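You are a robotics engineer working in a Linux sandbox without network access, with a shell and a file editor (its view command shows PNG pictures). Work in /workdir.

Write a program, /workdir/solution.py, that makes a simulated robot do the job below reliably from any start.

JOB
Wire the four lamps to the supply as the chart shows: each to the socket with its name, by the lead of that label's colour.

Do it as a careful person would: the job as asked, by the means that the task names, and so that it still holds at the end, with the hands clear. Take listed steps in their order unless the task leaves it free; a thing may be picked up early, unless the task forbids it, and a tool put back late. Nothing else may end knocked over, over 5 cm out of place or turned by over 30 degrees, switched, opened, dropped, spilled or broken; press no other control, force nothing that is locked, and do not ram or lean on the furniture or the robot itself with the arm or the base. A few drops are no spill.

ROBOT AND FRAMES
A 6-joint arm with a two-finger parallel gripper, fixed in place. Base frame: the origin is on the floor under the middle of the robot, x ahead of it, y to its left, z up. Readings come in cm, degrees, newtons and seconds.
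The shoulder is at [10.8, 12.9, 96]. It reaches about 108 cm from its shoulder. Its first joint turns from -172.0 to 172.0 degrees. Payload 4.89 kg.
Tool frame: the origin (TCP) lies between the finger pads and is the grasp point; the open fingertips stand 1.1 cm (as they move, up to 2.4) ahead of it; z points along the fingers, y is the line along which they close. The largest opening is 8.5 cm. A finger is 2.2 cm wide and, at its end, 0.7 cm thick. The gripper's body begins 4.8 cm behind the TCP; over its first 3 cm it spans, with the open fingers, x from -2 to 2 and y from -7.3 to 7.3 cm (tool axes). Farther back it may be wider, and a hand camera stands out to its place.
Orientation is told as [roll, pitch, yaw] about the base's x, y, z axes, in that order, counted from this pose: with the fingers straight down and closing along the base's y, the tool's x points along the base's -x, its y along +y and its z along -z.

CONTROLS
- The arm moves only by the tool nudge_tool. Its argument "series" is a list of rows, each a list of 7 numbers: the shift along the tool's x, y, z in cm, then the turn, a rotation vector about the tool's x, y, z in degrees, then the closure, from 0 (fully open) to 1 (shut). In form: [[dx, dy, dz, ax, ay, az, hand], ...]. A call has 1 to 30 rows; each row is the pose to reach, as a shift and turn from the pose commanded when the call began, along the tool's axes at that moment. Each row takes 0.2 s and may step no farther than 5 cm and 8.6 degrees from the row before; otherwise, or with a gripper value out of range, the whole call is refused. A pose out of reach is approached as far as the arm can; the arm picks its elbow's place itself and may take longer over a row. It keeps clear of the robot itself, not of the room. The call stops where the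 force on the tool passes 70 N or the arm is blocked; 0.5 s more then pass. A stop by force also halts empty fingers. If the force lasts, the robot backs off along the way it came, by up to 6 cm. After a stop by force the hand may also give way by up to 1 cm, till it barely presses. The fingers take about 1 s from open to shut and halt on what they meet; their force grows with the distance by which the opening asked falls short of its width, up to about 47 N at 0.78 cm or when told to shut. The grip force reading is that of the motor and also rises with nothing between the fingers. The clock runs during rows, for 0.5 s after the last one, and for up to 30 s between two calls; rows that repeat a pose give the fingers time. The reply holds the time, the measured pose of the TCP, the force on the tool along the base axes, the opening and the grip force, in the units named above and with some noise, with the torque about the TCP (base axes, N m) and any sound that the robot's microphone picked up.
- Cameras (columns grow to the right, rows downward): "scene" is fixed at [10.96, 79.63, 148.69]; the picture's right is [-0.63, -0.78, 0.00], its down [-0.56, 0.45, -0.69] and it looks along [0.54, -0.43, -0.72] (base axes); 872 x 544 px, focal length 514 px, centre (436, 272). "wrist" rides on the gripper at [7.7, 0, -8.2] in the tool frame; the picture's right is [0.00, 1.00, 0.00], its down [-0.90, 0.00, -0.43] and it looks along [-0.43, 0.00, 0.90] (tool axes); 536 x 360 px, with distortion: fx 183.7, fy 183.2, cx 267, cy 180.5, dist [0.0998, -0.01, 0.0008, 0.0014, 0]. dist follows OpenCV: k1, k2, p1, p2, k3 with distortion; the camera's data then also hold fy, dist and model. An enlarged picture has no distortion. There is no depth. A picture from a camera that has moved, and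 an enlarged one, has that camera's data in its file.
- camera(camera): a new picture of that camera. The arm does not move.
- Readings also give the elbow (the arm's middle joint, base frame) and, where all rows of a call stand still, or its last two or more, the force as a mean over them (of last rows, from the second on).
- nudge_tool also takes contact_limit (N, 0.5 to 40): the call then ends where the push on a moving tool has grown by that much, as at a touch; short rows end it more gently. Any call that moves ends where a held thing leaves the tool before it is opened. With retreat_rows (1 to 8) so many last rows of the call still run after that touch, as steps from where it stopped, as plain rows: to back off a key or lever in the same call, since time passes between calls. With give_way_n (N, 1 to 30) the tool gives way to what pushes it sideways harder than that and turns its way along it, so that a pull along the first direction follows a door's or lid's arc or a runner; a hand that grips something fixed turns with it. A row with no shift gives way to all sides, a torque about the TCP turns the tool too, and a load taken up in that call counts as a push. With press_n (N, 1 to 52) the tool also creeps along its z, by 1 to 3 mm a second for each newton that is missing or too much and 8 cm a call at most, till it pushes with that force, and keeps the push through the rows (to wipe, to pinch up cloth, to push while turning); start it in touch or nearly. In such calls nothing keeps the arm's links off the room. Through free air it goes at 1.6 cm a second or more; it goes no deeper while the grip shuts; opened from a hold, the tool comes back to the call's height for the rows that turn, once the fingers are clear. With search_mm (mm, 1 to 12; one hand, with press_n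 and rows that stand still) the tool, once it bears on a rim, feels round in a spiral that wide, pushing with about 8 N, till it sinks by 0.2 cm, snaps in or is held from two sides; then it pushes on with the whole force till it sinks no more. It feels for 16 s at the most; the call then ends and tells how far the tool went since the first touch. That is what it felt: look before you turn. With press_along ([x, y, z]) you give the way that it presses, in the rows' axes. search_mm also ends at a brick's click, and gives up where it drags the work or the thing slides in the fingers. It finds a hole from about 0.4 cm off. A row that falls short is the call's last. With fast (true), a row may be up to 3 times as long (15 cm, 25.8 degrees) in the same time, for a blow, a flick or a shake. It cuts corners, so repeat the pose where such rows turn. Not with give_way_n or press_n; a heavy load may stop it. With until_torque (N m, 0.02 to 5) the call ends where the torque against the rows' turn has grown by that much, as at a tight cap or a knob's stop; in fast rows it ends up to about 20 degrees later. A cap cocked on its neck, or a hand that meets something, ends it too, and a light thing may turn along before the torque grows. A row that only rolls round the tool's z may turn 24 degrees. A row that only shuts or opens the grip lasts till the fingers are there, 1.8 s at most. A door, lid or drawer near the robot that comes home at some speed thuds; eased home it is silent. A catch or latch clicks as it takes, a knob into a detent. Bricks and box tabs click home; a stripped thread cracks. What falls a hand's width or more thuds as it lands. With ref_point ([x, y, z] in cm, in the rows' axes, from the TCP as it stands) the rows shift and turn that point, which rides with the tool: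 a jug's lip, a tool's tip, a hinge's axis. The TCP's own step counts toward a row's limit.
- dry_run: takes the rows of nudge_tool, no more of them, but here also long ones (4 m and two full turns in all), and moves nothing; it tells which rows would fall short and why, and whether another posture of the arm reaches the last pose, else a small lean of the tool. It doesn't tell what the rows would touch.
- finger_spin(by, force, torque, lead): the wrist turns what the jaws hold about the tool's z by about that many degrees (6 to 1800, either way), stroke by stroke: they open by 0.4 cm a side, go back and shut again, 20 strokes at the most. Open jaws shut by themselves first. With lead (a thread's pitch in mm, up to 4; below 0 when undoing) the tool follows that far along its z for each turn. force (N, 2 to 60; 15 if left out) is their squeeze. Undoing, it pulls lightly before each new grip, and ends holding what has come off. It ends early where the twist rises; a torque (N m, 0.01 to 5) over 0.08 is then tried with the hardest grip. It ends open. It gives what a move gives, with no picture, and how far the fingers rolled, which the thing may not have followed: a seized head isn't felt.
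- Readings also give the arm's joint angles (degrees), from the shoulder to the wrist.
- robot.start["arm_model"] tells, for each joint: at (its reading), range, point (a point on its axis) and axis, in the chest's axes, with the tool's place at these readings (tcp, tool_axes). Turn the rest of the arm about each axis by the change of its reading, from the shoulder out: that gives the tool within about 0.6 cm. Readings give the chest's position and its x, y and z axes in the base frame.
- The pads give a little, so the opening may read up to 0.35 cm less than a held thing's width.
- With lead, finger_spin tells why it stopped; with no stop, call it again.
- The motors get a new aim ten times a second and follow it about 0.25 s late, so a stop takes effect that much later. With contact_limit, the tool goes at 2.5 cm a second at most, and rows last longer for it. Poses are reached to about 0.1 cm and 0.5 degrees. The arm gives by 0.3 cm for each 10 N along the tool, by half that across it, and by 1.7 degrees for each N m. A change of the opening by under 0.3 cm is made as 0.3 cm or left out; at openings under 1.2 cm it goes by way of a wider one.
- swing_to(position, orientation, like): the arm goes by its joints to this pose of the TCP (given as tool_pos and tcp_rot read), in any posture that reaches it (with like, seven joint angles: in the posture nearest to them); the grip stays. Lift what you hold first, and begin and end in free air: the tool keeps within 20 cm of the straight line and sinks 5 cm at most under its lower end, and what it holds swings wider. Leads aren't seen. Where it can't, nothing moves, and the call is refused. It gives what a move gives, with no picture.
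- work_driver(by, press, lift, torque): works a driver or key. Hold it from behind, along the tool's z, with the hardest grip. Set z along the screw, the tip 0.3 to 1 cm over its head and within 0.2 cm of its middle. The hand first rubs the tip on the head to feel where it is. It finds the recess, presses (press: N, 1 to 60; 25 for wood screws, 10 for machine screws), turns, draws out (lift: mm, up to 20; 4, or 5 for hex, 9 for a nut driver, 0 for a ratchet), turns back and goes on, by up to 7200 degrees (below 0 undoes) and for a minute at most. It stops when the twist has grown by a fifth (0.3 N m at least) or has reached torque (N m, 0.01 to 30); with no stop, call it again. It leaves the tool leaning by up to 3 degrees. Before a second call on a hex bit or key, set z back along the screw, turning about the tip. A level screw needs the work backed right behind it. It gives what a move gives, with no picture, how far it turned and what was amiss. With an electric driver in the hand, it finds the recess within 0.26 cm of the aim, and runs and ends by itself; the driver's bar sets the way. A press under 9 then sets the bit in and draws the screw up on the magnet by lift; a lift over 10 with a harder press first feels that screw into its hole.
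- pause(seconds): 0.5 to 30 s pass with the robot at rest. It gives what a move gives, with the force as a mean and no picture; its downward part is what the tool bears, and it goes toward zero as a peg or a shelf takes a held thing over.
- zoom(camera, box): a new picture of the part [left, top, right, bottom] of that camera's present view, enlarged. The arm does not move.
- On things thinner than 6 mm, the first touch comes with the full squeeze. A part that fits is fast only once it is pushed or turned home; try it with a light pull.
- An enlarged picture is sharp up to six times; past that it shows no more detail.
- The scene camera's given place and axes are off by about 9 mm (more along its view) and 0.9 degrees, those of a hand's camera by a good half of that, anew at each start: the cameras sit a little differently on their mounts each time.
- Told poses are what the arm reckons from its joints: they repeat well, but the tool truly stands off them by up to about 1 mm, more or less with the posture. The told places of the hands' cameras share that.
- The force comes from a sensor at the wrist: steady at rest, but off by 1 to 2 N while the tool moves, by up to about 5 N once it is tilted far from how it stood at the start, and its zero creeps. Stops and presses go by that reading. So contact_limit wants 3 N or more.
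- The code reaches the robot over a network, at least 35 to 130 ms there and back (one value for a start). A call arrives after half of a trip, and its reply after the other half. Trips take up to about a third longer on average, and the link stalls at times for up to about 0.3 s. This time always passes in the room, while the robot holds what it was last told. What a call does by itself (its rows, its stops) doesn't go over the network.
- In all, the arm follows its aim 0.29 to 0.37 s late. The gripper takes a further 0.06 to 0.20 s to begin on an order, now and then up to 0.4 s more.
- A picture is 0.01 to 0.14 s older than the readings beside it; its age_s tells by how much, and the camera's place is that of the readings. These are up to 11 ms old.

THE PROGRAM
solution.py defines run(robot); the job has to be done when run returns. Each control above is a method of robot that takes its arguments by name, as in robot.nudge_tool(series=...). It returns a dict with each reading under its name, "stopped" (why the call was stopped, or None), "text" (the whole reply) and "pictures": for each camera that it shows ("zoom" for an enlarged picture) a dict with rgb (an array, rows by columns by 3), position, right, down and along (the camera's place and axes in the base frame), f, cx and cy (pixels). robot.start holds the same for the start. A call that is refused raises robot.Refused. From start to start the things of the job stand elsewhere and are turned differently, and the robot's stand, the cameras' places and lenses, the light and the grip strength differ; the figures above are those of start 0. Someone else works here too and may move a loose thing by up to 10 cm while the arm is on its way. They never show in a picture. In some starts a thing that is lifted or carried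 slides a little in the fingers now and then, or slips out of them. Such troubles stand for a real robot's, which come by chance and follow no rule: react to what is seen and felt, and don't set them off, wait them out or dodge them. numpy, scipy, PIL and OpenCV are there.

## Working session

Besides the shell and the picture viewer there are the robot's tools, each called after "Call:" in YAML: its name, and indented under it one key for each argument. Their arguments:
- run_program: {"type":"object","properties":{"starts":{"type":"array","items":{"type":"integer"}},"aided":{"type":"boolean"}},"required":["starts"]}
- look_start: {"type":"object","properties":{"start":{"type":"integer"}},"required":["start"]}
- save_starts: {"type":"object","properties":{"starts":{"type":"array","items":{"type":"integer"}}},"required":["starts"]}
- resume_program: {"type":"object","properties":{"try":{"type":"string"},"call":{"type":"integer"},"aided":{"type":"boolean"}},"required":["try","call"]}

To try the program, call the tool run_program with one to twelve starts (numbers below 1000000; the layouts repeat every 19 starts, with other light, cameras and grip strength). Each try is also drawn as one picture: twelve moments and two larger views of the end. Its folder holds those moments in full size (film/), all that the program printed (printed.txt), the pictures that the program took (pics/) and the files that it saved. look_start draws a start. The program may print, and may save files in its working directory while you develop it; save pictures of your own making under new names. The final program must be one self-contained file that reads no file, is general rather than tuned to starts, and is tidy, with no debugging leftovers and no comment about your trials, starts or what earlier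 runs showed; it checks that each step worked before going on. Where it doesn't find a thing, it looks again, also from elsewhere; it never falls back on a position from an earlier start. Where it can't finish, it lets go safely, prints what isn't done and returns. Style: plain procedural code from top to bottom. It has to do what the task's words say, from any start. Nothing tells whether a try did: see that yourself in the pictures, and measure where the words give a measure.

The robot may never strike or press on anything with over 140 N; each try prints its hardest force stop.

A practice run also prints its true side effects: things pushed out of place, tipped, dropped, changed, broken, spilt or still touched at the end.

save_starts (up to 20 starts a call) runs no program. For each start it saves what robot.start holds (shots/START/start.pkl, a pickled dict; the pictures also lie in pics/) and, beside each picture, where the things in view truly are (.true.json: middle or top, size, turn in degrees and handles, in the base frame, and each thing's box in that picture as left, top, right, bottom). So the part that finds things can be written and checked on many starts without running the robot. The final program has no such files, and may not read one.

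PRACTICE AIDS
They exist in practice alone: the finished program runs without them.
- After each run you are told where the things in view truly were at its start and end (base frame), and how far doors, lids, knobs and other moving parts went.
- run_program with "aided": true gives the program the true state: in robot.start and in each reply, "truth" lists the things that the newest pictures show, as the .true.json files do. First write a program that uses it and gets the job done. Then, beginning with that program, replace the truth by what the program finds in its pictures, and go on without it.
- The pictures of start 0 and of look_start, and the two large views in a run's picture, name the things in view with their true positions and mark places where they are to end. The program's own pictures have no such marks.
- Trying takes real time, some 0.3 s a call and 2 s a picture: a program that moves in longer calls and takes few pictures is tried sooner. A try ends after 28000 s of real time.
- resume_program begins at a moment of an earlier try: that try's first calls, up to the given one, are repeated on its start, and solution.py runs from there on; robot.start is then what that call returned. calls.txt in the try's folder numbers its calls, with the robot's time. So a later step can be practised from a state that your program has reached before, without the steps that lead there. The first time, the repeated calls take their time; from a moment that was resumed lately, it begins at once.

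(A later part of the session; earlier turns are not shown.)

```bash
cd /workdir && cat src/a_base.py src/c_plugs.py
```

```text
"""Wire four lamps to the supply, each by the lead of its label's colour.

Units are cm, degrees and newtons. A plug's axes are its width, its thickness
and the way its nose points; its place is the middle of its coloured body.
"""
from itertools import combinations, permutations, product

import cv2
import numpy as np
from scipy.ndimage import gaussian_filter1d, map_coordinates
from scipy.optimize import least_squares
from scipy.spatial import cKDTree
from scipy.spatial.transform import Rotation, Slerp

UP = np.array([0.0, 0.0, 1.0])
HUES = {"red": (2, 13), "yellow": (51, 13), "green": (136, 24), "blue": (-138, 22)}

# The two socket strips: socket pitch, label size, label-to-socket distance, height over the bench,
# and their solid parts, told from the middle of the label row (half length, front, back, height).
STRIPS = {
    "supply": {"pitch": 6.0, "label": (5.2, 1.5), "reach": 3.2, "height": 4.2,
               "parts": [(12.35, -1.25, 5.75, 4.2), (14.5, 1.0, 3.5, 0.5)]},
    "lamp": {"pitch": 8.0, "label": (6.0, 1.5), "reach": 2.8, "height": 3.4,
             "parts": [(15.75, -1.3, 4.45, 3.4), (16.5, -2.25, 14.25, 0.45), (15.3, 5.4, 12.1, 5.3)]},
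}
LAMP_BEHIND, HOLE, HOLE_RAISED = 5.95, (1.2, 0.7), 0.04

# The plug: half sizes of body and nose, the sleeve's length and two radii, and the cord's length.
BODY = np.array([0.9, 0.7, 1.3])
NOSE = np.array([0.55, 0.3, 0.5])
SLEEVE = np.array([1.0, 0.45, 0.3])
ROUND = np.array([0.16, 0.06])
PLUG_TIP = UP * (BODY[2] + 2 * NOSE[2])
CORD, CORD_RADIUS = 42.0, 0.2
CORNERS = np.array(list(product((-1, 1), repeat=3)), float)

# The hand: jaw stroke, opening for a pinch, fingertip ahead of the TCP, half a finger's width, camera place and axes.
STROKE, PINCH, TIP, PAD = 8.5, 1.8, 2.43, 1.1
EYE = np.array([7.7, 0.0, -8.2])
EYE_AXES = np.array([[0.0, -0.9022, -0.4313], [1.0, 0.0, 0.0], [0.0, -0.4313, 0.9022]])

# The arm: its two long links, TCP to wrist, the wrist's two offsets, and the usable span of the two links.
UPPER_ARM, FOREARM, HAND_LENGTH, WRIST_DROP, WRIST_SIDE, SPAN = 41.9, 39.2, 24.2, 10.0, 13.4, 80.3

# How far the fingers slant from square to the plug toward its nose when it is taken to be plugged in, best first.
SLANTS = (60, 65, 54, 48, 42)

# Offsets along and across the camera's view at which the plug is offered to its socket, one after the other.
SEARCH = [(0, 0), (0, 0), (0.08, 0), (-0.08, 0), (0, 0.06), (0, -0.06), (0.16, 0), (-0.16, 0)]

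# How far from a socket, outward along its row and to the rear, the plug's tip goes to sweep cords off it.
STROKES = [(6, 0), (-2.5, 0), (0, 0), (0, 1.6), (0, -3), (0, 0)]

# What is known about the scene; filled in as the robot looks and moves.
world = {}


# ---------------------------------------------------------------- geometry

def unit(v):
    v = np.asarray(v, float)
    return v / (np.linalg.norm(v, axis=-1, keepdims=True) + 1e-12)


def heading(degrees):
    a = np.radians(degrees)
    return np.stack([np.cos(a), np.sin(a), 0 * a], -1)


def azimuth(v):
    return np.degrees(np.arctan2(v[..., 1], v[..., 0]))


def turned(vector):
    return Rotation.from_rotvec(vector, degrees=True).as_matrix()


def angle_between(a, b):
    return np.degrees(np.arccos(np.clip(np.sum(unit(a) * unit(b), -1), -1, 1)))


def compose(outer, inner):
    return outer[0] + outer[1] @ inner[0], outer[1] @ inner[1]


def inverse(pose):
    return -pose[1].T @ pose[0], pose[1].T


def shifted(pose, shift):
    return pose[0] + shift, pose[1]


def placed(pose, local):
    return pose[0] + local @ pose[1].T


def turn_between(a, b):
    return np.degrees(np.arccos(np.clip((np.sum(a * b, (-2, -1)) - 1) / 2, -1, 1)))


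def tool_axes(head, slant):
    """Camera toward the azimuth head; the fingers swing that way from straight down by slant."""
    h, a = heading(head), np.radians(slant)
    z = h * np.sin(a) - UP * np.cos(a)
    x = h * np.cos(a) + UP * np.sin(a)
    return np.column_stack([x, np.cross(z, x), z])


# ---------------------------------------------------------------- pictures

def view_of(picture):
    """A picture with its camera as told: place, axes as columns, lens."""
    axes = np.column_stack([picture["right"], picture["down"], picture["along"]])
    left, _, right = np.linalg.svd(axes)
    dist = picture.get("dist")
    return {"rgb": np.ascontiguousarray(picture["rgb"]), "at": np.array(picture["position"], float),
            "axes": left @ right, "f": np.array([picture["f"], picture.get("fy", picture["f"])]),
            "c": np.array([picture["cx"], picture["cy"]]),
            "dist": None if dist is None else np.array(dist, float), "maps": {}}


def remounted(view, mount):
    """The view with its camera shifted and turned on its mount."""
    return {**view, "at": view["at"] + view["axes"] @ mount[:3], "axes": view["axes"] @ turned(mount[3:])}


def project(view, points):
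    q = (np.asarray(points, float) - view["at"]) @ view["axes"]
    depth = np.maximum(q[..., 2], 1e-3)
    x, y = q[..., 0] / depth, q[..., 1] / depth
    if view["dist"] is not None:
        k1, k2, p1, p2, k3 = view["dist"]
        r2 = np.minimum(x * x + y * y, 4.0)
        g = 1 + r2 * (k1 + r2 * (k2 + r2 * k3))
        x, y = (x * g + 2 * p1 * x * y + p2 * (r2 + 2 * x * x),
                y * g + p1 * (r2 + 2 * y * y) + 2 * p2 * x * y)
    return np.stack([x, y], -1) * view["f"] + view["c"]


def scale_at(view, point):
    """Pixels to the centimetre."""
    return view["f"][0] / ((point - view["at"]) @ view["axes"][:, 2])


def rays(view, pixels):
    q = (np.asarray(pixels, float).reshape(-1, 2) - view["c"]) / view["f"]
    if view["dist"] is not None:
        q = cv2.undistortPointsIter(q[:, None], np.eye(3), view["dist"], None, None, (3, 30, 1e-6))[:, 0]
    return unit(np.column_stack([q, np.ones(len(q))]) @ view["axes"].T)


def on_level(view, pixels, z):
    d = rays(view, pixels)
    return view["at"] + d * ((z - view["at"][2]) / np.minimum(d[:, 2], -1e-3))[:, None]


def in_picture(view, pixels, margin=0):
    size = np.array(view["rgb"].shape[1::-1])
    return np.all((pixels >= margin) & (pixels <= size - 1 - margin), -1)


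def sample(image, pixels):
    return map_coordinates(image, [pixels[..., 1], pixels[..., 0]], order=1, mode="nearest")


def layer(view, name):
    """A map made from the picture: "light", "white", saturation ("any" or a colour's), or ("chroma", colour)."""
    maps = view["maps"]
    if not maps:
        f = cv2.GaussianBlur(view["rgb"].astype(np.float32), (0, 0), 0.7)
        few = f[::4, ::4].reshape(-1, 3)
        grey = few[(np.ptp(few, axis=1) < 0.2 * few.max(1)) & (few.max(1) > 60)]
        if len(grey) > 200:
            cast = grey.mean(0)
            f = f * (cast.mean() / cast)
        a, b = f[..., 0] - (f[..., 1] + f[..., 2]) / 2, (f[..., 1] - f[..., 2]) * 0.866
        hue, maps["light"], maps["white"] = np.degrees(np.arctan2(b, a)), f.max(-1), f.min(-1)
        maps["any"] = np.hypot(a, b) / (maps["light"] + 15)
        for colour, (middle, spread) in HUES.items():
            off = np.abs((hue - middle + 180) % 360 - 180)
            maps[colour] = maps["any"] * np.clip((spread - off) / 4 + 0.5, 0, 1)
            maps["chroma", colour] = np.hypot(a, b) * np.clip((2 * spread + 10 - off) / (spread + 10), 0, 1)
    return maps[name]


def find_edges(view, name, pixels, normals, reach, sign, breadth):
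    """How far along its normal from each pixel the map steps up (sign 1), down (-1) or either way (0),
    and how steeply."""
    across = np.arange(-reach - 2, reach + 2.01, 0.5)
    sideways = normals[:, None, None, ::-1] * [-1, 1] * np.linspace(-breadth, breadth, 7)[:, None, None]
    grid = pixels[:, None, None] + sideways + normals[:, None, None] * across[:, None]
    slope = 2 * gaussian_filter1d(sample(layer(view, name), grid).mean(1), 1.6, axis=1, order=1, mode="nearest")
    slope = slope * sign if sign else np.abs(slope)
    peak = np.zeros(slope.shape, bool)
    peak[:, 3:-3] = (slope[:, 3:-3] >= slope[:, 2:-4]) & (slope[:, 3:-3] >= slope[:, 4:-2])
    k = np.clip(np.argmax(slope * peak * np.exp(-0.7 * (across / reach) ** 2), 1), 1, len(across) - 2)
    each = np.arange(len(pixels))
    before, at, after = slope[each, k - 1], slope[each, k], slope[each, k + 1]
    offset = across[k] + np.clip(0.25 * (before - after) / np.minimum(before - 2 * at + after, -1e-9), -0.5, 0.5)
    return offset, np.where(peak[each, k] & in_picture(view, pixels, 3), np.maximum(at, 0), 0)


def outward(view, points, tangents, middle):
    """The pixels of points on an outline, and the outline's normals there, away from the middle."""
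    pixels = project(view, points)
    normals = unit(project(view, points + 0.01 * tangents) - pixels)[:, ::-1] * [-1, 1]
    return pixels, normals * np.sign(np.sum(normals * (pixels - project(view, middle)), -1))[:, None]


def patches(mask, least):
    """Convex outlines of a mask's patches, with their middles."""
    found = []
    for contour in cv2.findContours(mask.astype(np.uint8), cv2.RETR_EXTERNAL, cv2.CHAIN_APPROX_NONE)[0]:
        hull = cv2.convexHull(contour)
        m = cv2.moments(hull)
        if m["m00"] >= least:
            found.append((np.array([m["m10"], m["m01"]]) / m["m00"], hull[:, 0].astype(float)))
    return found



# ---------------------------------------------------------------- plugs in pictures

def plug_parts():
    """Body, nose and sleeve in the plug's axes: the corners of each, and the radius that rounds it."""
    ring = heading(np.arange(0, 360, 30))
    return {"body": (CORNERS * (BODY - ROUND[0]), ROUND[0]),
            "nose": (CORNERS * (NOSE + UP * 0.1 - ROUND[1]) + UP * (BODY[2] + NOSE[2] - 0.1), ROUND[1]),
            "sleeve": (np.vstack([ring * SLEEVE[1] - UP * BODY[2],
                                  ring * SLEEVE[2] - UP * (BODY[2] + SLEEVE[0])]), 0.0)}


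def depth_inside(hull, pixels):
    return np.array([cv2.pointPolygonTest(hull, (float(x), float(y)), True) for x, y in pixels])


def plug_outline(view, plug):
    """Points on the visible outline of each part, in the plug's axes, with the outline's direction."""
    eye = (view["at"] - plug[0]) @ plug[1]
    scale = view["f"][0] / np.linalg.norm(eye)
    outline, hulls = {}, {}
    for part, (corners, radius) in plug_parts().items():
        ring = corners[cv2.convexHull(project(view, placed(plug, corners)).astype(np.float32),
                                      returnPoints=False)[:, 0]]
        points, tangents, rim = [np.zeros((0, 3))], [np.zeros((0, 3))], []
        for a, b in zip(ring, np.roll(ring, -1, 0)):
            out = unit(np.cross(b - a, a - eye))
            out *= radius * np.sign(out @ (a - corners.mean(0)))
            count = int(np.linalg.norm(np.cross(b - a, unit(a - eye))) / 0.22)
            points.append(a + out + np.outer((np.arange(count) + 1) / (count + 1), b - a))
            tangents.append(np.tile(unit(b - a), (count, 1)))
            rim += [a + out, b + out]
        points, tangents = np.vstack(points), np.vstack(tangents)
        bare = (points[:, 2] > BODY[2] + 0.1) | (part != "nose")
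        outline[part] = points[bare], tangents[bare], corners.mean(0)
        hulls[part] = cv2.convexHull(project(view, placed(plug, np.array(rim))).astype(np.float32))
    nearest = "nose" if eye[2] > BODY[2] else "sleeve" if eye[2] < -BODY[2] else "body"
    for part, (points, tangents, middle) in outline.items():
        cover = nearest if part in ("body", nearest) else "body"
        if cover != part and len(points):
            shown = depth_inside(hulls[cover], project(view, placed(plug, points))) < -0.1 * scale
            outline[part] = points[shown], tangents[shown], middle
    return outline, scale


def plug_marks(view, colour, plug, reach):
    """Per part: the picture's scale, outline points, their normals, the pixels where the picture shows them,
    and which it shows."""
    outline, scale = plug_outline(view, plug)
    steps = {"body": (("chroma", colour), -1, 1.5), "nose": ("light", 0, 2.0), "sleeve": ("light", 1, 2.0)}
    marks = []
    for part, (local, tangents, middle) in outline.items():
        if len(local):
            name, sign, least = steps[part]
            pixels, normals = outward(view, placed(plug, local), tangents @ plug[1].T, placed(plug, middle))
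            span = max(reach * scale, 1.5)
            if part == "body" and reach > 0.1:
                name, least = colour, 0.02
            offset, steep = find_edges(view, name, pixels, normals, span, sign, 0.09 * scale)
            marks.append((part, scale, local, normals, pixels + normals * offset[:, None], steep > least))
    return marks


def fit_plug(views, colour, plug, slack=(2, 2, 2, 40, 40, 40), reaches=(0.3, 0.2, 0.1, 0.06)):
    """Refine a plug's pose on the pictures' edges; slack is how far it may well lie off along and about the base
    axes, and each camera may stand a little off too. Also gives the share of its outline that they bear out."""
    slack = np.r_[slack, [0.06] * 2 * len(views)]

    def moved(x):
        return plug[0] + x[:3], turned(x[3:6]) @ plug[1]

    def swayed(x):
        shifts = x[6:].reshape(-1, 2)
        return [{**view, "at": view["at"] + view["axes"][:, :2] @ shift} for view, shift in zip(views, shifts)]

    def gaps(x, marks):
        pose, cameras = moved(x), swayed(x)
        return [np.sum((project(cameras[k], placed(pose, local)) - pixels) * normals, -1) / scale
                for k, _, scale, local, normals, pixels, _ in marks]

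    def misses(x, marks, blur):
        off = np.concatenate([gap[mark[-1]] for gap, mark in zip(gaps(x, marks), marks)]) / blur
        return np.r_[0.7 * off / (1 + off ** 2) ** 0.35, x / slack]

    def marks_at(x, reach):
        return [(k, *mark) for k, view in enumerate(swayed(x)) for mark in plug_marks(view, colour, moved(x), reach)]

    x = np.zeros(len(slack))
    for reach in reaches:
        x = least_squares(misses, x, args=(marks_at(x, reach), 0.3 * reach), max_nfev=8,
                          x_scale=np.r_[1, 1, 1, 30, 30, 30, np.ones(2 * len(views))]).x
    marks, borne = marks_at(x, 0.08), {part: [] for part in plug_parts()}
    for gap, (_, part, scale, *_, seen) in zip(gaps(x, marks), marks):
        borne[part] += list(seen & (np.abs(gap) < max(0.035, 1 / scale)))
    return moved(x), {part: np.sum(hits) / max(len(hits), 3) for part, hits in borne.items()}


def disc(diameter):
    size = max(int(diameter / 2 + 0.5), 1) * 2 + 1
    return cv2.getStructuringElement(cv2.MORPH_ELLIPSE, (size, size))


def loose_mask(view, colour):
    """The pixels of that colour, without its labels, the lamps and its seated plugs."""
    mask = (layer(view, colour) > 0.2).astype(np.uint8)
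    strips, known = world["strips"], []
    for name, strip in strips.items():
        size = np.r_[np.add(STRIPS[name]["label"], 0.5) / 2, 0.1]
        known.append(strip_point(strip, *(CORNERS * size + [place_in_row(name, strip, colour), 0, 0]).T))
        if (name, colour) in world["seated"]:
            known.append(socket_of(name, colour) + (CORNERS * (BODY + 0.25) + UP * BODY[2]) @ world["board"].T)
    if colour in ("red", "yellow"):
        ring = heading(np.arange(0, 360, 20))
        dome = np.vstack([ring * 3.3 - UP * 1.5, ring * 3.3 + UP * 0.6, ring * 2.4 + UP * 1.9])
        known += [socket_of("lamp", other) + LAMP_BEHIND * world["board"][:, 1] + dome for other in HUES]
    for points in known:
        if ((points - view["at"]) @ view["axes"][:, 2]).min() > 2:
            cv2.fillConvexPoly(mask, cv2.convexHull(project(view, points).round().astype(np.int32)), 0)
    return mask


def broad_parts(mask, others, scale, breadth):
    """The parts of a mask that are too broad for a cord; other cords may lie across them."""
    mask = mask | (cv2.morphologyEx(mask, cv2.MORPH_CLOSE, disc(0.6 * scale)) & others)
    core = cv2.morphologyEx(mask, cv2.MORPH_OPEN, disc(breadth * scale))
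    return cv2.dilate(core, disc(0.4 * scale)) & mask


def body_patches(view, colour, scale):
    """Patches that may be a plug's body, and the halves of those that are large enough for two plugs."""
    mask = broad_parts(loose_mask(view, colour), layer(view, "any") > 0.2, scale, 0.85)
    found, (y, x) = patches(mask, 1.2 * scale ** 2), np.indices(mask.shape)
    for middle, hull in list(found):
        patch = mask & cv2.fillConvexPoly(np.zeros_like(mask), hull.astype(np.int32), 1)
        if patch.sum() > 7 * scale ** 2:
            longest = np.linalg.eigh(np.cov(x[patch > 0], y[patch > 0]))[1][:, 1]
            along = (x - middle[0]) * longest[0] + (y - middle[1]) * longest[1]
            found += patches(patch & (np.abs(along) > 1.5), 2 * scale ** 2)
    return found


def plug_guesses(views, hulls, middle):
    """The likeliest turns of a plug whose body shows those outlines."""
    k = np.arange(500) + 0.5
    height = 1 - k / 250
    noses = heading(137.508 * k) * np.sqrt(1 - height ** 2)[:, None] + np.outer(height, UP)
    level = unit(np.cross(UP, noses))
    rolls = np.radians(np.arange(0, 180, 15))[:, None, None]
    widths = (level * np.cos(rolls) + np.cross(noses, level) * np.sin(rolls)).reshape(-1, 3)
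    noses = np.tile(noses, (len(rolls), 1))
    axes = np.stack([widths, np.cross(noses, widths), noses], -1)
    ways, cost = heading(np.arange(0, 180, 15))[:, :2], np.zeros(len(axes))
    for view, hull in zip(views, hulls):
        lens = ways @ (project(view, middle + 0.1 * np.eye(3)) - project(view, middle)).T / 0.1
        scale = np.linalg.norm(lens, axis=1)
        spans = np.abs(lens @ axes) @ (BODY - ROUND[0]) / scale + ROUND[0]
        cost += np.abs(spans - np.ptp(hull @ ways.T, axis=0) / 2 / scale).mean(1)
        light = layer(view, "light")
        dark = np.clip(2.5 - 4 * light / np.median(light), 0, 1) * (layer(view, "any") < 0.25)
        for end in (1, -1):
            points = middle + np.multiply.outer(end * np.array([1.55, 1.8, 2.05]), noses)
            cost += 0.06 * end * sample(dark, project(view, points)).mean(0)
    guesses = []
    for i in np.argsort(cost)[:400]:
        if all(axes[i][:, 2] @ other[:, 2] < 0.9 or abs(axes[i][:, 0] @ other[:, 0]) < 0.85 for other in guesses):
            guesses.append(axes[i])
    return guesses[:3]


def likeness(borne):
    return (2 * borne["body"] + borne["nose"] + borne["sleeve"]) / 4


def plug_in(views, colour, near):
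    """The pose of the plug that two or more of the pictures show near that place, or None."""
    scales = [scale_at(view, near) for view in views]
    spots, meets = [body_patches(view, colour, scale) for view, scale in zip(views, scales)], []
    for i, j in combinations(range(len(views)), 2):
        for (first, _), (second, _) in product(spots[i], spots[j]):
            ways, eyes = np.vstack([rays(views[i], first), rays(views[j], second)]), [views[i]["at"], views[j]["at"]]
            ends = eyes + ways * np.linalg.lstsq(ways.T * [1, -1], eyes[1] - eyes[0])[0][:, None]
            miss, middle = np.linalg.norm(ends[0] - ends[1]), ends.mean(0)
            seen = [(view, hull) for view, scale, found in zip(views, scales, spots) for pixel, hull in found
                    if np.linalg.norm(pixel - project(view, middle)) < 0.5 * scale]
            if len(seen) > 1 and -0.3 < middle[2] - world["bench"] < 14:
                meets.append((np.linalg.norm(middle - near) + 4 * miss - 2 * len(seen), middle, seen))
    tested, best, most = [], None, 0.42
    for _, middle, seen in sorted(meets, key=lambda meet: meet[0]):
        if most < 0.65 and len(tested) < 5 and all(np.linalg.norm(middle - other) > 0.3 for other in tested):
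            tested.append(middle)
            shown, hulls = zip(*seen)
            for axes in plug_guesses(shown, hulls, middle):
                plug, borne = fit_plug(shown, colour, (middle, axes))
                if likeness(borne) > most:
                    best, most = plug, likeness(borne)
    return best


def level_axes(plug):
    """The level ways along a lying plug and across it, as rows."""
    return heading(azimuth(plug[1][:, 2]) + np.array([0, 90]))


def neighbours(views, plug):
    """The spots beside a plug, told along and across it, at which all the pictures show another plug's body."""
    spots = np.array(list(product(np.arange(-3, 3.1, 0.5), (-2.4, -1.9, -1.4, 1.4, 1.9, 2.4))))
    for view in views:
        loose = np.maximum.reduce([loose_mask(view, colour) for colour in HUES])
        bodies = broad_parts(loose, 0, scale_at(view, plug[0]), 1.15).astype(float)
        spots = spots[sample(bodies, project(view, plug[0] + spots @ level_axes(plug))) > 0.5]
    return spots


def blocking(spots):
    """Those of the spots beside a plug that lie where the fingers have to go."""
    return spots[(np.abs(spots[:, 1]) > 1.5) & (spots[:, 0] > -2.2) & (spots[:, 0] < 1.2)]


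def held_edges(held, colour):
    """The edges of a held plug that the glossy pads leave clear. For each: points in the plug's axes,
    the way out of the plug, the radius that rounds it, and the map and the step in it that show it."""
    eye = (EYE - held[0]) @ held[1]
    k = int(abs(eye[1]) > abs(eye[0]))
    top, side, chroma = np.sign(eye[k]) * np.eye(3)[k], np.eye(3)[1 - k], ("chroma", colour)
    body, nose, behind = BODY - ROUND[0], NOSE - ROUND[1], eye[2] < -BODY[2]
    across = np.outer([-1, -0.33, 0.33, 1], side)
    tip, end = BODY[2] + 2 * NOSE[2], BODY[2] + SLEEVE[0]
    shoulders = np.outer([-1, -0.85, 0.85, 1], side) * (BODY[1 - k] - 0.2) - UP * body[2]
    root = (top * SLEEVE[1] - UP * BODY[2], 0) if behind else (top * body[k] - UP * body[2], ROUND[0])
    edges = {"tip": (0.7 * nose[1 - k] * across + top * nose[k] + UP * (tip - ROUND[1]), UP, ROUND[1], "white", 0),
             "front": (0.7 * nose[1 - k] * across + top * body[k] + UP * body[2], UP, ROUND[0], "white", 1),
             "rear": (shoulders + top * body[k] * (-1 if behind else 1), -UP, ROUND[0], chroma, -1),
             "root": (0.08 * across + root[0], -UP, root[1], chroma, -1),
             "end": (0.05 * across + top * (CORD_RADIUS if eye[2] < -end else SLEEVE[2]) - UP * end, -UP, 0, chroma, 1)}
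    for out in (side, -side):
        ahead, back = np.array([0.55, 0.4, 0.25]), np.array([0.3, 0.5, 0.7])
        edges["nose", out.sum()] = (out * nose[1 - k] + top * nose[k] + np.outer(tip - ahead, UP), out, ROUND[1],
                                    "white", 0)
        edges["sleeve", out.sum()] = (np.outer(SLEEVE[1] + back * (SLEEVE[2] - SLEEVE[1]), out)
                                      - np.outer(BODY[2] + back, UP), out, 0, "light", 1)
    return edges


def held_marks(view, colour, held, names, reach):
    """For those edges: their points, and the lines in the picture on which the points should fall."""
    plug, marks = compose(view["tool"], held), {}
    scale = view["f"][0] / np.linalg.norm(plug[0] - view["at"])
    for name, (local, out, radius, shown_by, sign) in held_edges(held, colour).items():
        if name in names:
            pixels = project(view, placed(plug, local))
            normals = unit(project(view, placed(plug, local + 0.01 * out)) - pixels)
            offset, steep = find_edges(view, shown_by, pixels + normals * radius * scale, normals, reach * scale, sign,
                                       0.05 * scale)
            seen = steep > max(1.2, 0.4 * steep.max())
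            marks[name] = local[seen], normals[seen] / scale, (pixels + normals * offset[:, None])[seen]
    return marks


def slid_poses(view, colour, held):
    """The likeliest poses of a held plug that may have slid far and pitched between the pads."""
    ray = unit((held[0] - EYE) * [1, 0, 1])
    x = np.array(list(product(np.arange(-1.1, 1.11, 0.04), np.arange(-0.9, 0.91, 0.1), np.arange(-32, 33, 2.0))))
    at = held[0] + np.outer(x[:, 0], np.cross([0, 1, 0], ray)) + np.outer(x[:, 1], ray)
    axes = turned(np.outer(x[:, 2], [0, 1, 0])) @ held[1]
    score, edges = -0.3 * np.linalg.norm(x / [1, 1, 30], axis=1), held_edges(held, colour)
    steps = {"front": (colour, 0.3), "root": (colour, 0.3), "rear": (colour, 0.3), "end": (colour, -0.3),
             "tip": ("white", 25)}
    for name, (shown_by, full) in steps.items():
        local, out, radius = edges[name][:3]
        inner, outer = (sample(layer(view, shown_by), project(view, placed(view["tool"], at[:, None] + (
            local + (radius + side) * out) @ np.swapaxes(axes, 1, 2)))) for side in (-0.08, 0.08))
        fall = (inner - outer) / full
        score += np.clip(np.abs(fall) if name == "tip" else fall, 0, 1).mean(1)
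    best = []
    for i in np.argsort(-score)[:500]:
        if all(np.linalg.norm((x[i] - x[j]) / [0.15, 0.5, 8]) > 1 for j in best):
            best.append(i)
    return [(at[i], axes[i]) for i in best[:3]]


def fit_held(view, colour, held):
    """Refine a held plug's pose; also gives how many of its five cross edges bear that out."""
    crossing, every = ("front", "root", "end", "tip", "rear"), list(held_edges(held, colour))
    top = np.cross(held[1][:, 2], [0, 1, 0])

    def moved(x):
        return held[0] + x[:3], turned([0, x[3], 0]) @ turned(top * x[4]) @ held[1]

    def gaps(x, marks):
        plug = compose(view["tool"], moved(x))
        return {name: np.sum((project(view, placed(plug, local)) - pixels) * normals, -1)
                for name, (local, normals, pixels) in marks.items()}

    def misses(x, marks, blur):
        off = np.concatenate([gap / (blur + 0.04 * (name not in crossing)) for name, gap in gaps(x, marks).items()])
        return np.r_[0.5 * off / (1 + off ** 2) ** 0.35, x / [0.2, 0.1, 0.2, 5, 1.5]]

    x = np.zeros(5)
    for reach in (0.2, 0.12, 0.06):
        marks = held_marks(view, colour, moved(x), every, reach)
        x = least_squares(misses, x, args=(marks, 0.2 * reach), x_scale=[1, 1, 1, 30, 30], max_nfev=12).x
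    off = gaps(x, held_marks(view, colour, moved(x), crossing, 0.06))
    return moved(x), sum(np.sum(np.sort(np.exp(-(gap / 0.03) ** 2))[-2:]) / 2 for gap in off.values())


def pose_in_hand(view, colour, held):
    """Where the picture shows the held plug in the tool's frame, and how many of its cross edges bear that out."""
    fits = [fit_held(view, colour, held)]
    if fits[0][1] < 4.6:
        fits += [fit_held(view, colour, guess) for guess in slid_poses(view, colour, held)]
    return max(fits, key=lambda fit: fit[1] - 0.5 * np.hypot(np.linalg.norm(fit[0][0] - held[0]),
                                                             turn_between(fit[0][1], held[1]) / 25))
```

```bash
cd /workdir && cat src/b_strips.py src/d_arm.py
```

```text
# ---------------------------------------------------------------- the socket strips

def label_rows(view):
    """Evenly spaced rows of the four label colours, laid on a level 100 cm under the camera."""
    spots = {}
    for colour in HUES:
        strength = layer(view, colour)
        middles = []
        for threshold in (0.12, 0.2, 0.32):
            mask = cv2.morphologyEx((strength > threshold).astype(np.uint8), cv2.MORPH_CLOSE, np.ones((3, 3)))
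            middles += [middle for middle, _ in patches(mask, 12)]
        if not middles:
            return []
        spots[colour] = on_level(view, np.array(middles), view["at"][2] - 100)[:, :2]
    rows = []
    for order in permutations(HUES):
        first, last = spots[order[0]][:, None], spots[order[3]][None]
        pitch = np.linalg.norm(last - first, axis=-1) / 3
        miss = sum(np.linalg.norm((first + (last - first) * k / 3)[:, :, None] - spots[order[k]], axis=-1).min(-1)
                   for k in (1, 2)) / (pitch + 1e-6)
        for i, j in np.argwhere((miss < 0.22) & (pitch > 3) & (pitch < 40)):
            rows.append({"order": order, "middle": (first[i, 0] + last[0, j]) / 2, "pitch": pitch[i, j],
                         "along": unit(last[0, j] - first[i, 0]), "miss": miss[i, j]})
    return rows


def find_strips(view):
    """Rough places of the supply and the lamp strip from one picture, or None."""
    best, least = None, 0.6
    wide, narrow = STRIPS["lamp"]["pitch"], STRIPS["supply"]["pitch"]
    for lamp, supply in permutations(label_rows(view), 2):
        along = lamp["along"]
        gap = (lamp["middle"] - supply["middle"]) * wide / lamp["pitch"]
        ratio = supply["pitch"] / lamp["pitch"] * wide / narrow
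        skew = np.linalg.norm(supply["along"] - along)
        if abs(ratio - 1.02) > 0.09 or skew > 0.15 or abs(gap @ along) > 8:
            continue
        cost = lamp["miss"] + supply["miss"] + 3 * abs(ratio - 1.02) + skew
        if 8 < gap @ [-along[1], along[0]] < 22 and cost < least:
            best, least = {"lamp": lamp, "supply": supply}, cost
    if best is None:
        return None
    drop = 100 * wide / best["lamp"]["pitch"] + STRIPS["lamp"]["height"]
    strips = {}
    for name, row in best.items():
        down = drop - STRIPS[name]["height"]
        middle = view["at"][:2] + (row["middle"] - view["at"][:2]) * down / 100
        strips[name] = {"order": row["order"], "middle": np.r_[middle, view["at"][2] - down],
                        "yaw": float(azimuth(row["along"]))}
    return strips


def strip_point(strip, along, across, up=0.0):
    """A point told from the middle of a strip's label row."""
    return (strip["middle"] + np.multiply.outer(along, heading(strip["yaw"]))
            + np.multiply.outer(across, heading(strip["yaw"] + 90)) + np.multiply.outer(up, UP))


def place_in_row(name, strip, colour):
    return (strip["order"].index(colour) - 1.5) * STRIPS[name]["pitch"]


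def label_corners(name, strip, colour):
    length, width = STRIPS[name]["label"]
    return strip_point(strip, place_in_row(name, strip, colour) + np.array([-1, 1, 1, -1]) * length / 2,
                       np.array([-1, -1, 1, 1]) * width / 2)


def socket_of(name, colour):
    strip = world["strips"][name]
    return strip_point(strip, place_in_row(name, strip, colour), STRIPS[name]["reach"])


def rectangle(length, width):
    """Points round a level rectangle, told from its middle, and the outline's direction at each."""
    points, tangents = [], []
    for side in (-1, 1):
        points += [[k * length, side * width / 2, 0] for k in np.linspace(-0.42, 0.42, 8)]
        points += [[side * length / 2, k * width, 0] for k in np.linspace(-0.25, 0.25, 4)]
        tangents += [[1, 0, 0]] * 8 + [[0, 1, 0]] * 4
    return np.array(points), np.array(tangents, float)


def socket_seen(view, name, colour):
    """Where on the strip's top the picture shows that socket's hole, which is darker than its rim, or None."""
    local, tangents = (part @ turned(UP * world["strips"][name]["yaw"]).T for part in rectangle(*HOLE))
    local, reckoned = local + HOLE_RAISED * UP, socket_of(name, colour)
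    places = product(np.arange(-0.25, 0.26, 0.025), np.arange(-0.45, 0.46, 0.025), [0])
    places = reckoned + np.array(list(places)) @ world["board"].T
    normals, pixels = outward(view, reckoned + local, tangents, reckoned)[1], project(view, places[:, None] + local)
    inner, outer = (sample(layer(view, "light"), pixels + side * normals) for side in (-1.5, 1.5))
    middle = places[np.argmax(np.mean(np.tanh(8 * (outer - inner) / (outer + inner + 10)), 1))]
    for _ in range(2):
        pixels = project(view, middle + local)
        offset, steep = find_edges(view, "light", pixels, normals, 2.5, 1, 2.0)
        seen, pixels = steep > 1.5, pixels + normals * offset[:, None]
        if seen.mean() < 0.7:
            return None
        middle = np.r_[least_squares(
            lambda x: np.sum((project(view, np.r_[x, reckoned[2]] + local) - pixels) * normals, -1)[seen],
            middle[:2], loss="soft_l1").x, reckoned[2]]
    return middle if abs((middle - reckoned) @ world["board"][:, 0]) < 0.2 else None


def cords_at(view, name, colour):
    """The colours of the cords that the picture shows round that socket's hole, where the plug or a finger
    would pinch them."""
    spots = np.array(list(product(np.arange(-1.5, 1.51, 0.1), np.arange(-1.0, 1.11, 0.1), [0])))
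    spots = spots[(np.abs(spots[:, :2]) > np.divide(HOLE, 2) + 0.15).any(1)]
    pixels = project(view, socket_of(name, colour) + spots @ world["board"].T)
    return [other for other in HUES if np.mean(sample(layer(view, other), pixels) > 0.25) > 0.06]


def label_marks(view, name, colour, reach):
    """Where the picture shows that label's edges, within reach (cm) of where they are expected."""
    strip = world["strips"][name]
    local, tangents = rectangle(*STRIPS[name]["label"])
    local[:, 0] += place_in_row(name, strip, colour)
    points = strip_point(strip, *local.T)
    pixels, normals = outward(view, points, tangents @ turned(UP * strip["yaw"]).T, points.mean(0))
    scale = view["f"][0] / np.linalg.norm(points.mean(0) - view["at"])
    offset, steep = find_edges(view, ("chroma", colour), pixels, normals, max(reach * scale, 1.5), -1, 0.2 * scale)
    seen = (steep > 3) & (steep > 0.5 * np.percentile(steep, 80))
    return local[seen], normals[seen], (pixels + normals * offset[:, None])[seen]


def label_middle(view, name, colour):
    """The pixel at the middle of that label, if the picture shows it whole near where it is expected."""
    corners = project(view, label_corners(name, world["strips"][name], colour))
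    if not in_picture(view, corners).all():
        return None
    area, length = cv2.contourArea(corners.astype(np.float32)), np.linalg.norm(corners[0] - corners[2])
    mask = cv2.morphologyEx((layer(view, colour) > 0.2).astype(np.uint8), cv2.MORPH_CLOSE, np.ones((3, 3)))
    near = [middle for middle, hull in patches(mask, 0.75 * area)
            if cv2.contourArea(hull.astype(np.float32)) < 1.4 * area
            and np.linalg.norm(middle - corners.mean(0)) < 0.55 * length]
    return min(near, key=lambda m: np.linalg.norm(m - corners.mean(0))) if near else None


def calibrate(views):
    """Fit the hand camera's mount and both strips to the labels in several pictures; gives the miss in pixels."""
    strips = world["strips"]

    def adopt(x):
        world["mount"] = x[:6]
        for strip, part in zip(strips.values(), x[6:].reshape(-1, 4)):
            strip["middle"], strip["yaw"] = part[:3], part[3]
        return [remounted(view, x[:6]) for view in views]

    def misses(x, marks):
        mounted = adopt(x)
        parts = [np.sum((project(mounted[k], strip_point(strips[name], *local.T)) - pixels) * normals, -1)
                 for k, name, local, normals, pixels in marks]
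        return np.concatenate(parts + [0.3 * x[:6]])

    x = np.concatenate([world["mount"]] + [np.r_[strip["middle"], strip["yaw"]] for strip in strips.values()])
    for reach in (None, None, 0.25, 0.12, 0.1):
        marks = []
        for (k, view), name, colour in product(enumerate(adopt(x)), strips, HUES):
            if reach:
                marks.append((k, name, *label_marks(view, name, colour, reach)))
            elif (middle := label_middle(view, name, colour)) is not None:
                local = [[place_in_row(name, strips[name], colour), 0, 0]] * 2
                marks.append((k, name, np.array(local), np.eye(2), np.array([middle] * 2)))
        if len(marks) < 3 * len(views):
            return np.inf
        fit = least_squares(misses, x, args=(marks,), loss="cauchy", f_scale=0.4 if reach else 2.0, max_nfev=25)
        x = fit.x
    adopt(x)
    return np.median(np.abs(fit.fun)) if len(fit.fun) > 60 * len(views) else np.inf


# ---------------------------------------------------------------- where the arm can go

def arm_plane(at, axes):
    """For tool poses: the line from the shoulder to the wrist, and the arm's level ways ahead and to its side."""
    wrist = at - HAND_LENGTH * axes[..., 2] - world["shoulder"]
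    lean = np.arcsin(np.minimum(WRIST_SIDE / np.linalg.norm(wrist[..., :2], axis=-1), 1))
    bearing = azimuth(wrist) - np.degrees(lean)
    return wrist, heading(bearing), heading(bearing + 90)


def posture(at, axes):
    """For tool poses: the line from the shoulder to the forearm's end, the last joint's angle,
    and the line from the shoulder to the bend between forearm and wrist."""
    x, z = axes[..., 0], axes[..., 2]
    wrist, _, side = arm_plane(at, axes)
    out = unit(np.cross(z, side))
    roll = np.degrees(np.arctan2(np.sum(np.cross(x, out) * z, -1), -np.sum(out * x, -1)))
    return wrist - WRIST_DROP * out - WRIST_SIDE * side, roll, wrist - WRIST_DROP * out


def shortfall(at, axes, spare=0.0):
    """The level shift that brings tool poses within the arm's span and clear of its own stand and upper arm."""
    arm, ahead = posture(at, axes)[0], arm_plane(at, axes)[1]
    distance, height = np.sum(arm * ahead, -1), arm[..., 2]
    least = np.maximum(np.sqrt(np.maximum(FOREARM ** 2 - (UPPER_ARM - height) ** 2, 0)) - 7.4, 16.3) + spare
    most = np.sqrt(np.maximum((SPAN - spare) ** 2 - height ** 2, 0))
    return ahead * (np.clip(distance, least, most) - distance)[..., None]


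def reachable(at, axes, spare=0.0):
    wrist_bend = angle_between(axes[..., 2], arm_plane(at, axes)[2])
    return (~shortfall(at, axes, spare).any(-1) & (np.abs(posture(at, axes)[1]) < 166)
            & (wrist_bend > 25) & (wrist_bend < 145) & (axes[..., 2, 2] < -0.3))


def first_reachable(poses, spare=0.0):
    return next((pose for pose in poses if reachable(*pose, spare)), None)


def within_reach(at, axes, spare=-0.3):
    for _ in range(5):
        at = at + np.clip(shortfall(at, axes, spare), -4, 4)
    return at


def hand_balls(opening):
    """The hand as balls in the tool frame: x, y, z and radius. The first twelve are the fingertips."""
    gap, tip = opening / 2, TIP - 0.03 * max(opening - 2, 0) ** 2
    balls = [[x, side * (gap + y), tip, 0] for side in (-1, 1) for x in (-PAD, 0, PAD) for y in (0, 0.7)]
    for back, out, half in ((0.8, 0.7, PAD), (1.6, 0.9, PAD), (2.4, 1.5, PAD), (3.7, 2.0, 1.4), (5.2, 3.2, 1.9)):
        balls += [[x, side * (gap + y), tip - back, 0.1] for side in (-1, 1) for x in (-half, half) for y in (0, out)]
    balls += [[x, y, z, 1.3] for x in (-1, 1) for y, z in ((-5.4, -5.2), (5.4, -5.2), (-4.5, -7.5), (4.5, -7.5))]
    balls += [[0, 0, -6.5, 2.4], [0, 0, -10.5, 4.3], [0, 0, -14, 4.3], [0, 0, -18, 4.6], [0, 0, -HAND_LENGTH, 7.5]]
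    balls += [[-4.6, y, z, 1.4] for y in (-1.3, 1.3) for z in (-10.3, -12.3)]
    balls += [[*EYE, 2.0], [5.2, 0, -10, 1.8]]
    return np.array(balls)


def solids():
    """What stands on the bench, as boxes: a strip, and the box's middle and half size in its axes."""
    boxes = []
    for name, strip in world["strips"].items():
        for half, front, back, height in STRIPS[name]["parts"]:
            boxes.append((strip, [0, (front + back) / 2, height / 2 - STRIPS[name]["height"]],
                          [half, (back - front) / 2, height / 2]))
    for name, colour in world["seated"]:
        strip = world["strips"][name]
        u, v = place_in_row(name, strip, colour), STRIPS[name]["reach"]
        boxes += [(strip, [u, v, BODY[2]], BODY), (strip, [u, v, 3.4], [0.4, 0.4, 0.9])]
    return boxes


def outside(local, half):
    """How far points, told from the middle of a box, are outside it."""
    out = np.abs(local) - half
    return np.linalg.norm(np.maximum(out, 0), axis=-1) + np.minimum(out.max(-1), 0)


def room_at(points):
    """How far points are from the strips, the seated plugs and the place of the chart behind the lamps."""
    local = {id(strip): (points - strip["middle"]) @ turned(UP * strip["yaw"]) for strip in world["strips"].values()}
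    u, v, height = np.moveaxis(local[id(world["strips"]["lamp"])] + UP * STRIPS["lamp"]["height"], -1, 0)
    room = np.maximum.reduce([np.abs(u) - 33, (14 + 0.25 * height - v) * 0.97, height - 28])
    for strip, middle, half in solids():
        room = np.minimum(room, outside(local[id(strip)] - middle, half))
    return room


def room_from_cords(points):
    """The same, also from the space in which the cords of seated plugs arch."""
    if not world["seated"]:
        return room_at(points)
    return np.minimum(room_at(points), outside(in_board(points) - [0, 8, 0], [17, 12, 24]))


def clearances(at, axes, opening, load=(), room=room_at):
    """For tool poses: the hand's least distance from what stands on the bench, and from the bench."""
    balls = np.vstack([hand_balls(opening), *load])
    points = np.concatenate([at[..., None, :] + balls[:, :3] @ np.swapaxes(axes, -1, -2),
                             world["shoulder"] + np.stack(posture(at, axes)[::2], -2)], -2)
    radii = np.r_[balls[:, 3], 7, 7]
    return (room(points) - radii).min(-1), (points[..., 2] - radii).min(-1) - world["bench"]


def straight(start, end, count=40):
    """Poses along a straight line, within reach, the last joint turning the way that its range allows."""
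    k = np.linspace(0, 1, count)[:, None]
    at = start[0] + k * (end[0] - start[0])
    if turn_between(start[1], end[1]) < 10:
        axes = turned(k * Rotation.from_matrix(end[1] @ start[1].T).as_rotvec(degrees=True)) @ start[1]
    else:
        swing = unit(np.cross(start[1][:, 2], end[1][:, 2])) * angle_between(start[1][:, 2], end[1][:, 2])
        axes = turned(k * swing) @ start[1]
        roll = posture(*start)[1] * (1 - k[:, 0]) + posture(*end)[1] * k[:, 0]
        axes = axes @ turned(np.outer(roll - posture(within_reach(at, axes), axes)[1], UP))
    detour = within_reach(at, axes) - at
    return at + detour - (1 - k) * detour[0] - k * detour[-1], axes


def raised(pose, z):
    """That pose at least that high, shifted along the arm if it would be out of reach."""
    return within_reach(np.r_[pose[0][:2], max(z, pose[0][2])], pose[1]), pose[1]


def upright(pose):
    """That pose with the fingers swung to point straight down."""
    z = pose[1][:, 2]
    return pose[0], turned(unit(np.cross(z, -UP)) * angle_between(z, -UP)) @ pose[1]


# ---------------------------------------------------------------- moving and looking

def tool():
    """The tool's pose, in the frame of the hand camera's told places."""
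    reply = world["reply"]
    axes = Rotation.from_euler("xyz", reply["tcp_rot"], degrees=True).as_matrix() @ np.diag([-1.0, 1.0, -1.0])
    return np.array(reply["tool_pos"]) + world["offset"], axes


def send(robot, rows, **options):
    closure = float(np.clip(1 - world["opening"] / STROKE, 0, 1))
    world["reply"] = robot.nudge_tool(series=[[*map(float, row), closure] for row in rows], **options)
    world["heard"] += str(world["reply"].get("heard", ""))
    world["popped"] |= "pop" in world["heard"]
    return world["reply"]


def force():
    return np.array(world["reply"].get("mean force", world["reply"]["contact_force"]), float)


def set_jaws(robot, opening):
    world["opening"] = opening
    return send(robot, [np.zeros(6)])["grip_width"]


def step(robot, shift, holds=2):
    """Shift the commanded pose by a little, in base axes, and let it settle."""
    return send(robot, [np.r_[shift @ tool()[1], 0, 0, 0]] * (1 + holds))


def follow(robot, poses, pace=4.6, holds=1, **options):
    """Go straight from pose to pose, at most pace cm a row. False if the hand is stopped or falls short."""
    legs = [straight(a, b) for a, b in zip([tool()] + poses, poses)]
    at, axes = (np.concatenate(part) for part in zip(*legs))
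    effort = np.maximum(np.linalg.norm(np.diff(at, axis=0), axis=1) / pace, turn_between(axes[1:], axes[:-1]) / 8)
    effort = np.r_[0, np.cumsum(effort + 1e-6)]
    marks = np.linspace(0, effort[-1], int(effort[-1]) + 2)[1:]
    at = np.column_stack([np.interp(marks, effort, part) for part in at.T])
    axes = Slerp(effort, Rotation.from_matrix(axes))(marks).as_matrix()
    for first in range(0, len(at), 26):
        here, frame = tool() if first == 0 else (at[first - 1], axes[first - 1])
        rows = np.column_stack([(at[first:first + 26] - here) @ frame,
                                Rotation.from_matrix(frame.T @ axes[first:first + 26]).as_rotvec(degrees=True)])
        last = first + len(rows) - 1
        if send(robot, list(rows) + [rows[-1]] * (holds * (last == len(at) - 1)), **options)["stopped"]:
            return False
        if np.linalg.norm(tool()[0] - at[last]) > 1.2 or turn_between(tool()[1], axes[last]) > 5:
            return False
    return True


def way_over(goal, height, load=(), via=()):
    """Poses that rise, cross at least that high over the bench, clear of all that stands there, and come down.
    The empty hand also keeps over the cords."""
    room = room_at if load else room_from_cords
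    for z in world["bench"] + np.arange(height, 42, 2.0):
        poses = [raised(pose, z) for pose in (tool(), *via, goal)]
        at, axes = (np.concatenate(part) for part in zip(*[straight(a, b, 20) for a, b in zip(poses, poses[1:])]))
        if np.min(clearances(at, axes, max(world["opening"], 2), load, room)) > 1.0:
            break
    return poses + [goal]


def travel(robot, goal):
    """Take the empty hand to that pose. If it doesn't get there, set it upright and go by way of the board's middle."""
    if follow(robot, way_over(goal, 17)):
        return True
    follow(robot, [raised(upright(tool()), world["bench"] + 30)], contact_limit=12)
    return follow(robot, way_over(goal, 30, via=[(on_board(0, 0, 30), tool_axes(facing_robot(), 0))]), contact_limit=12)


def enlarged(robot, camera, box):
    return view_of(robot.zoom(camera=camera, box=[float(edge) for edge in box])["pictures"]["zoom"])


def look(robot, points, mounted=True):
    """A picture by the hand camera, enlarged so that it just holds the points."""
    at, axes = compose(tool(), (EYE, EYE_AXES))
    lens = remounted({**world["lens"], "at": at, "axes": axes}, world["mount"])
    pixels, size = project(lens, points).reshape(-1, 2), np.array(lens["rgb"].shape[1::-1])
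    extent = size * np.clip(np.max((np.ptp(pixels, axis=0) + 2) / size), 1 / 6, 0.9)
    corner = np.clip((pixels.min(0) + pixels.max(0) - extent) / 2, 0, size - extent)
    view = enlarged(robot, "wrist", [*corner, *(corner + extent)])
    view["tool"] = compose((view["at"], view["axes"]), inverse((EYE, EYE_AXES)))
    world["offset"] = view["tool"][0] - world["reply"]["tool_pos"]
    return remounted(view, world["mount"]) if mounted else view


def camera_at(place, head, slant):
    axes = tool_axes(head, slant)
    return place - axes @ EYE, axes


def looking_at(target, distance, head, slant):
    return camera_at(target - distance * tool_axes(head, slant) @ EYE_AXES[:, 2], head, slant)


def viewpoint(target, outward_by, sideways_by):
    """A tool pose from which the camera sees the target, offset from it as seen from the robot, or None."""
    out = unit((target - world["shoulder"]) * [1, 1, 0])
    for ahead, height in product(outward_by - np.arange(0, 40, 3.0), (27, 32, 37)):
        place = target + ahead * out + sideways_by * np.cross(UP, out) + height * UP
        pose = camera_at(place, azimuth(-out), np.clip(15 + np.degrees(np.arctan2(ahead, height)), -35, 25))
        if reachable(*pose, 0.5) and clearances(*pose, STROKE, (), room_from_cords)[0] > 1.5:
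            return pose
    return None
```

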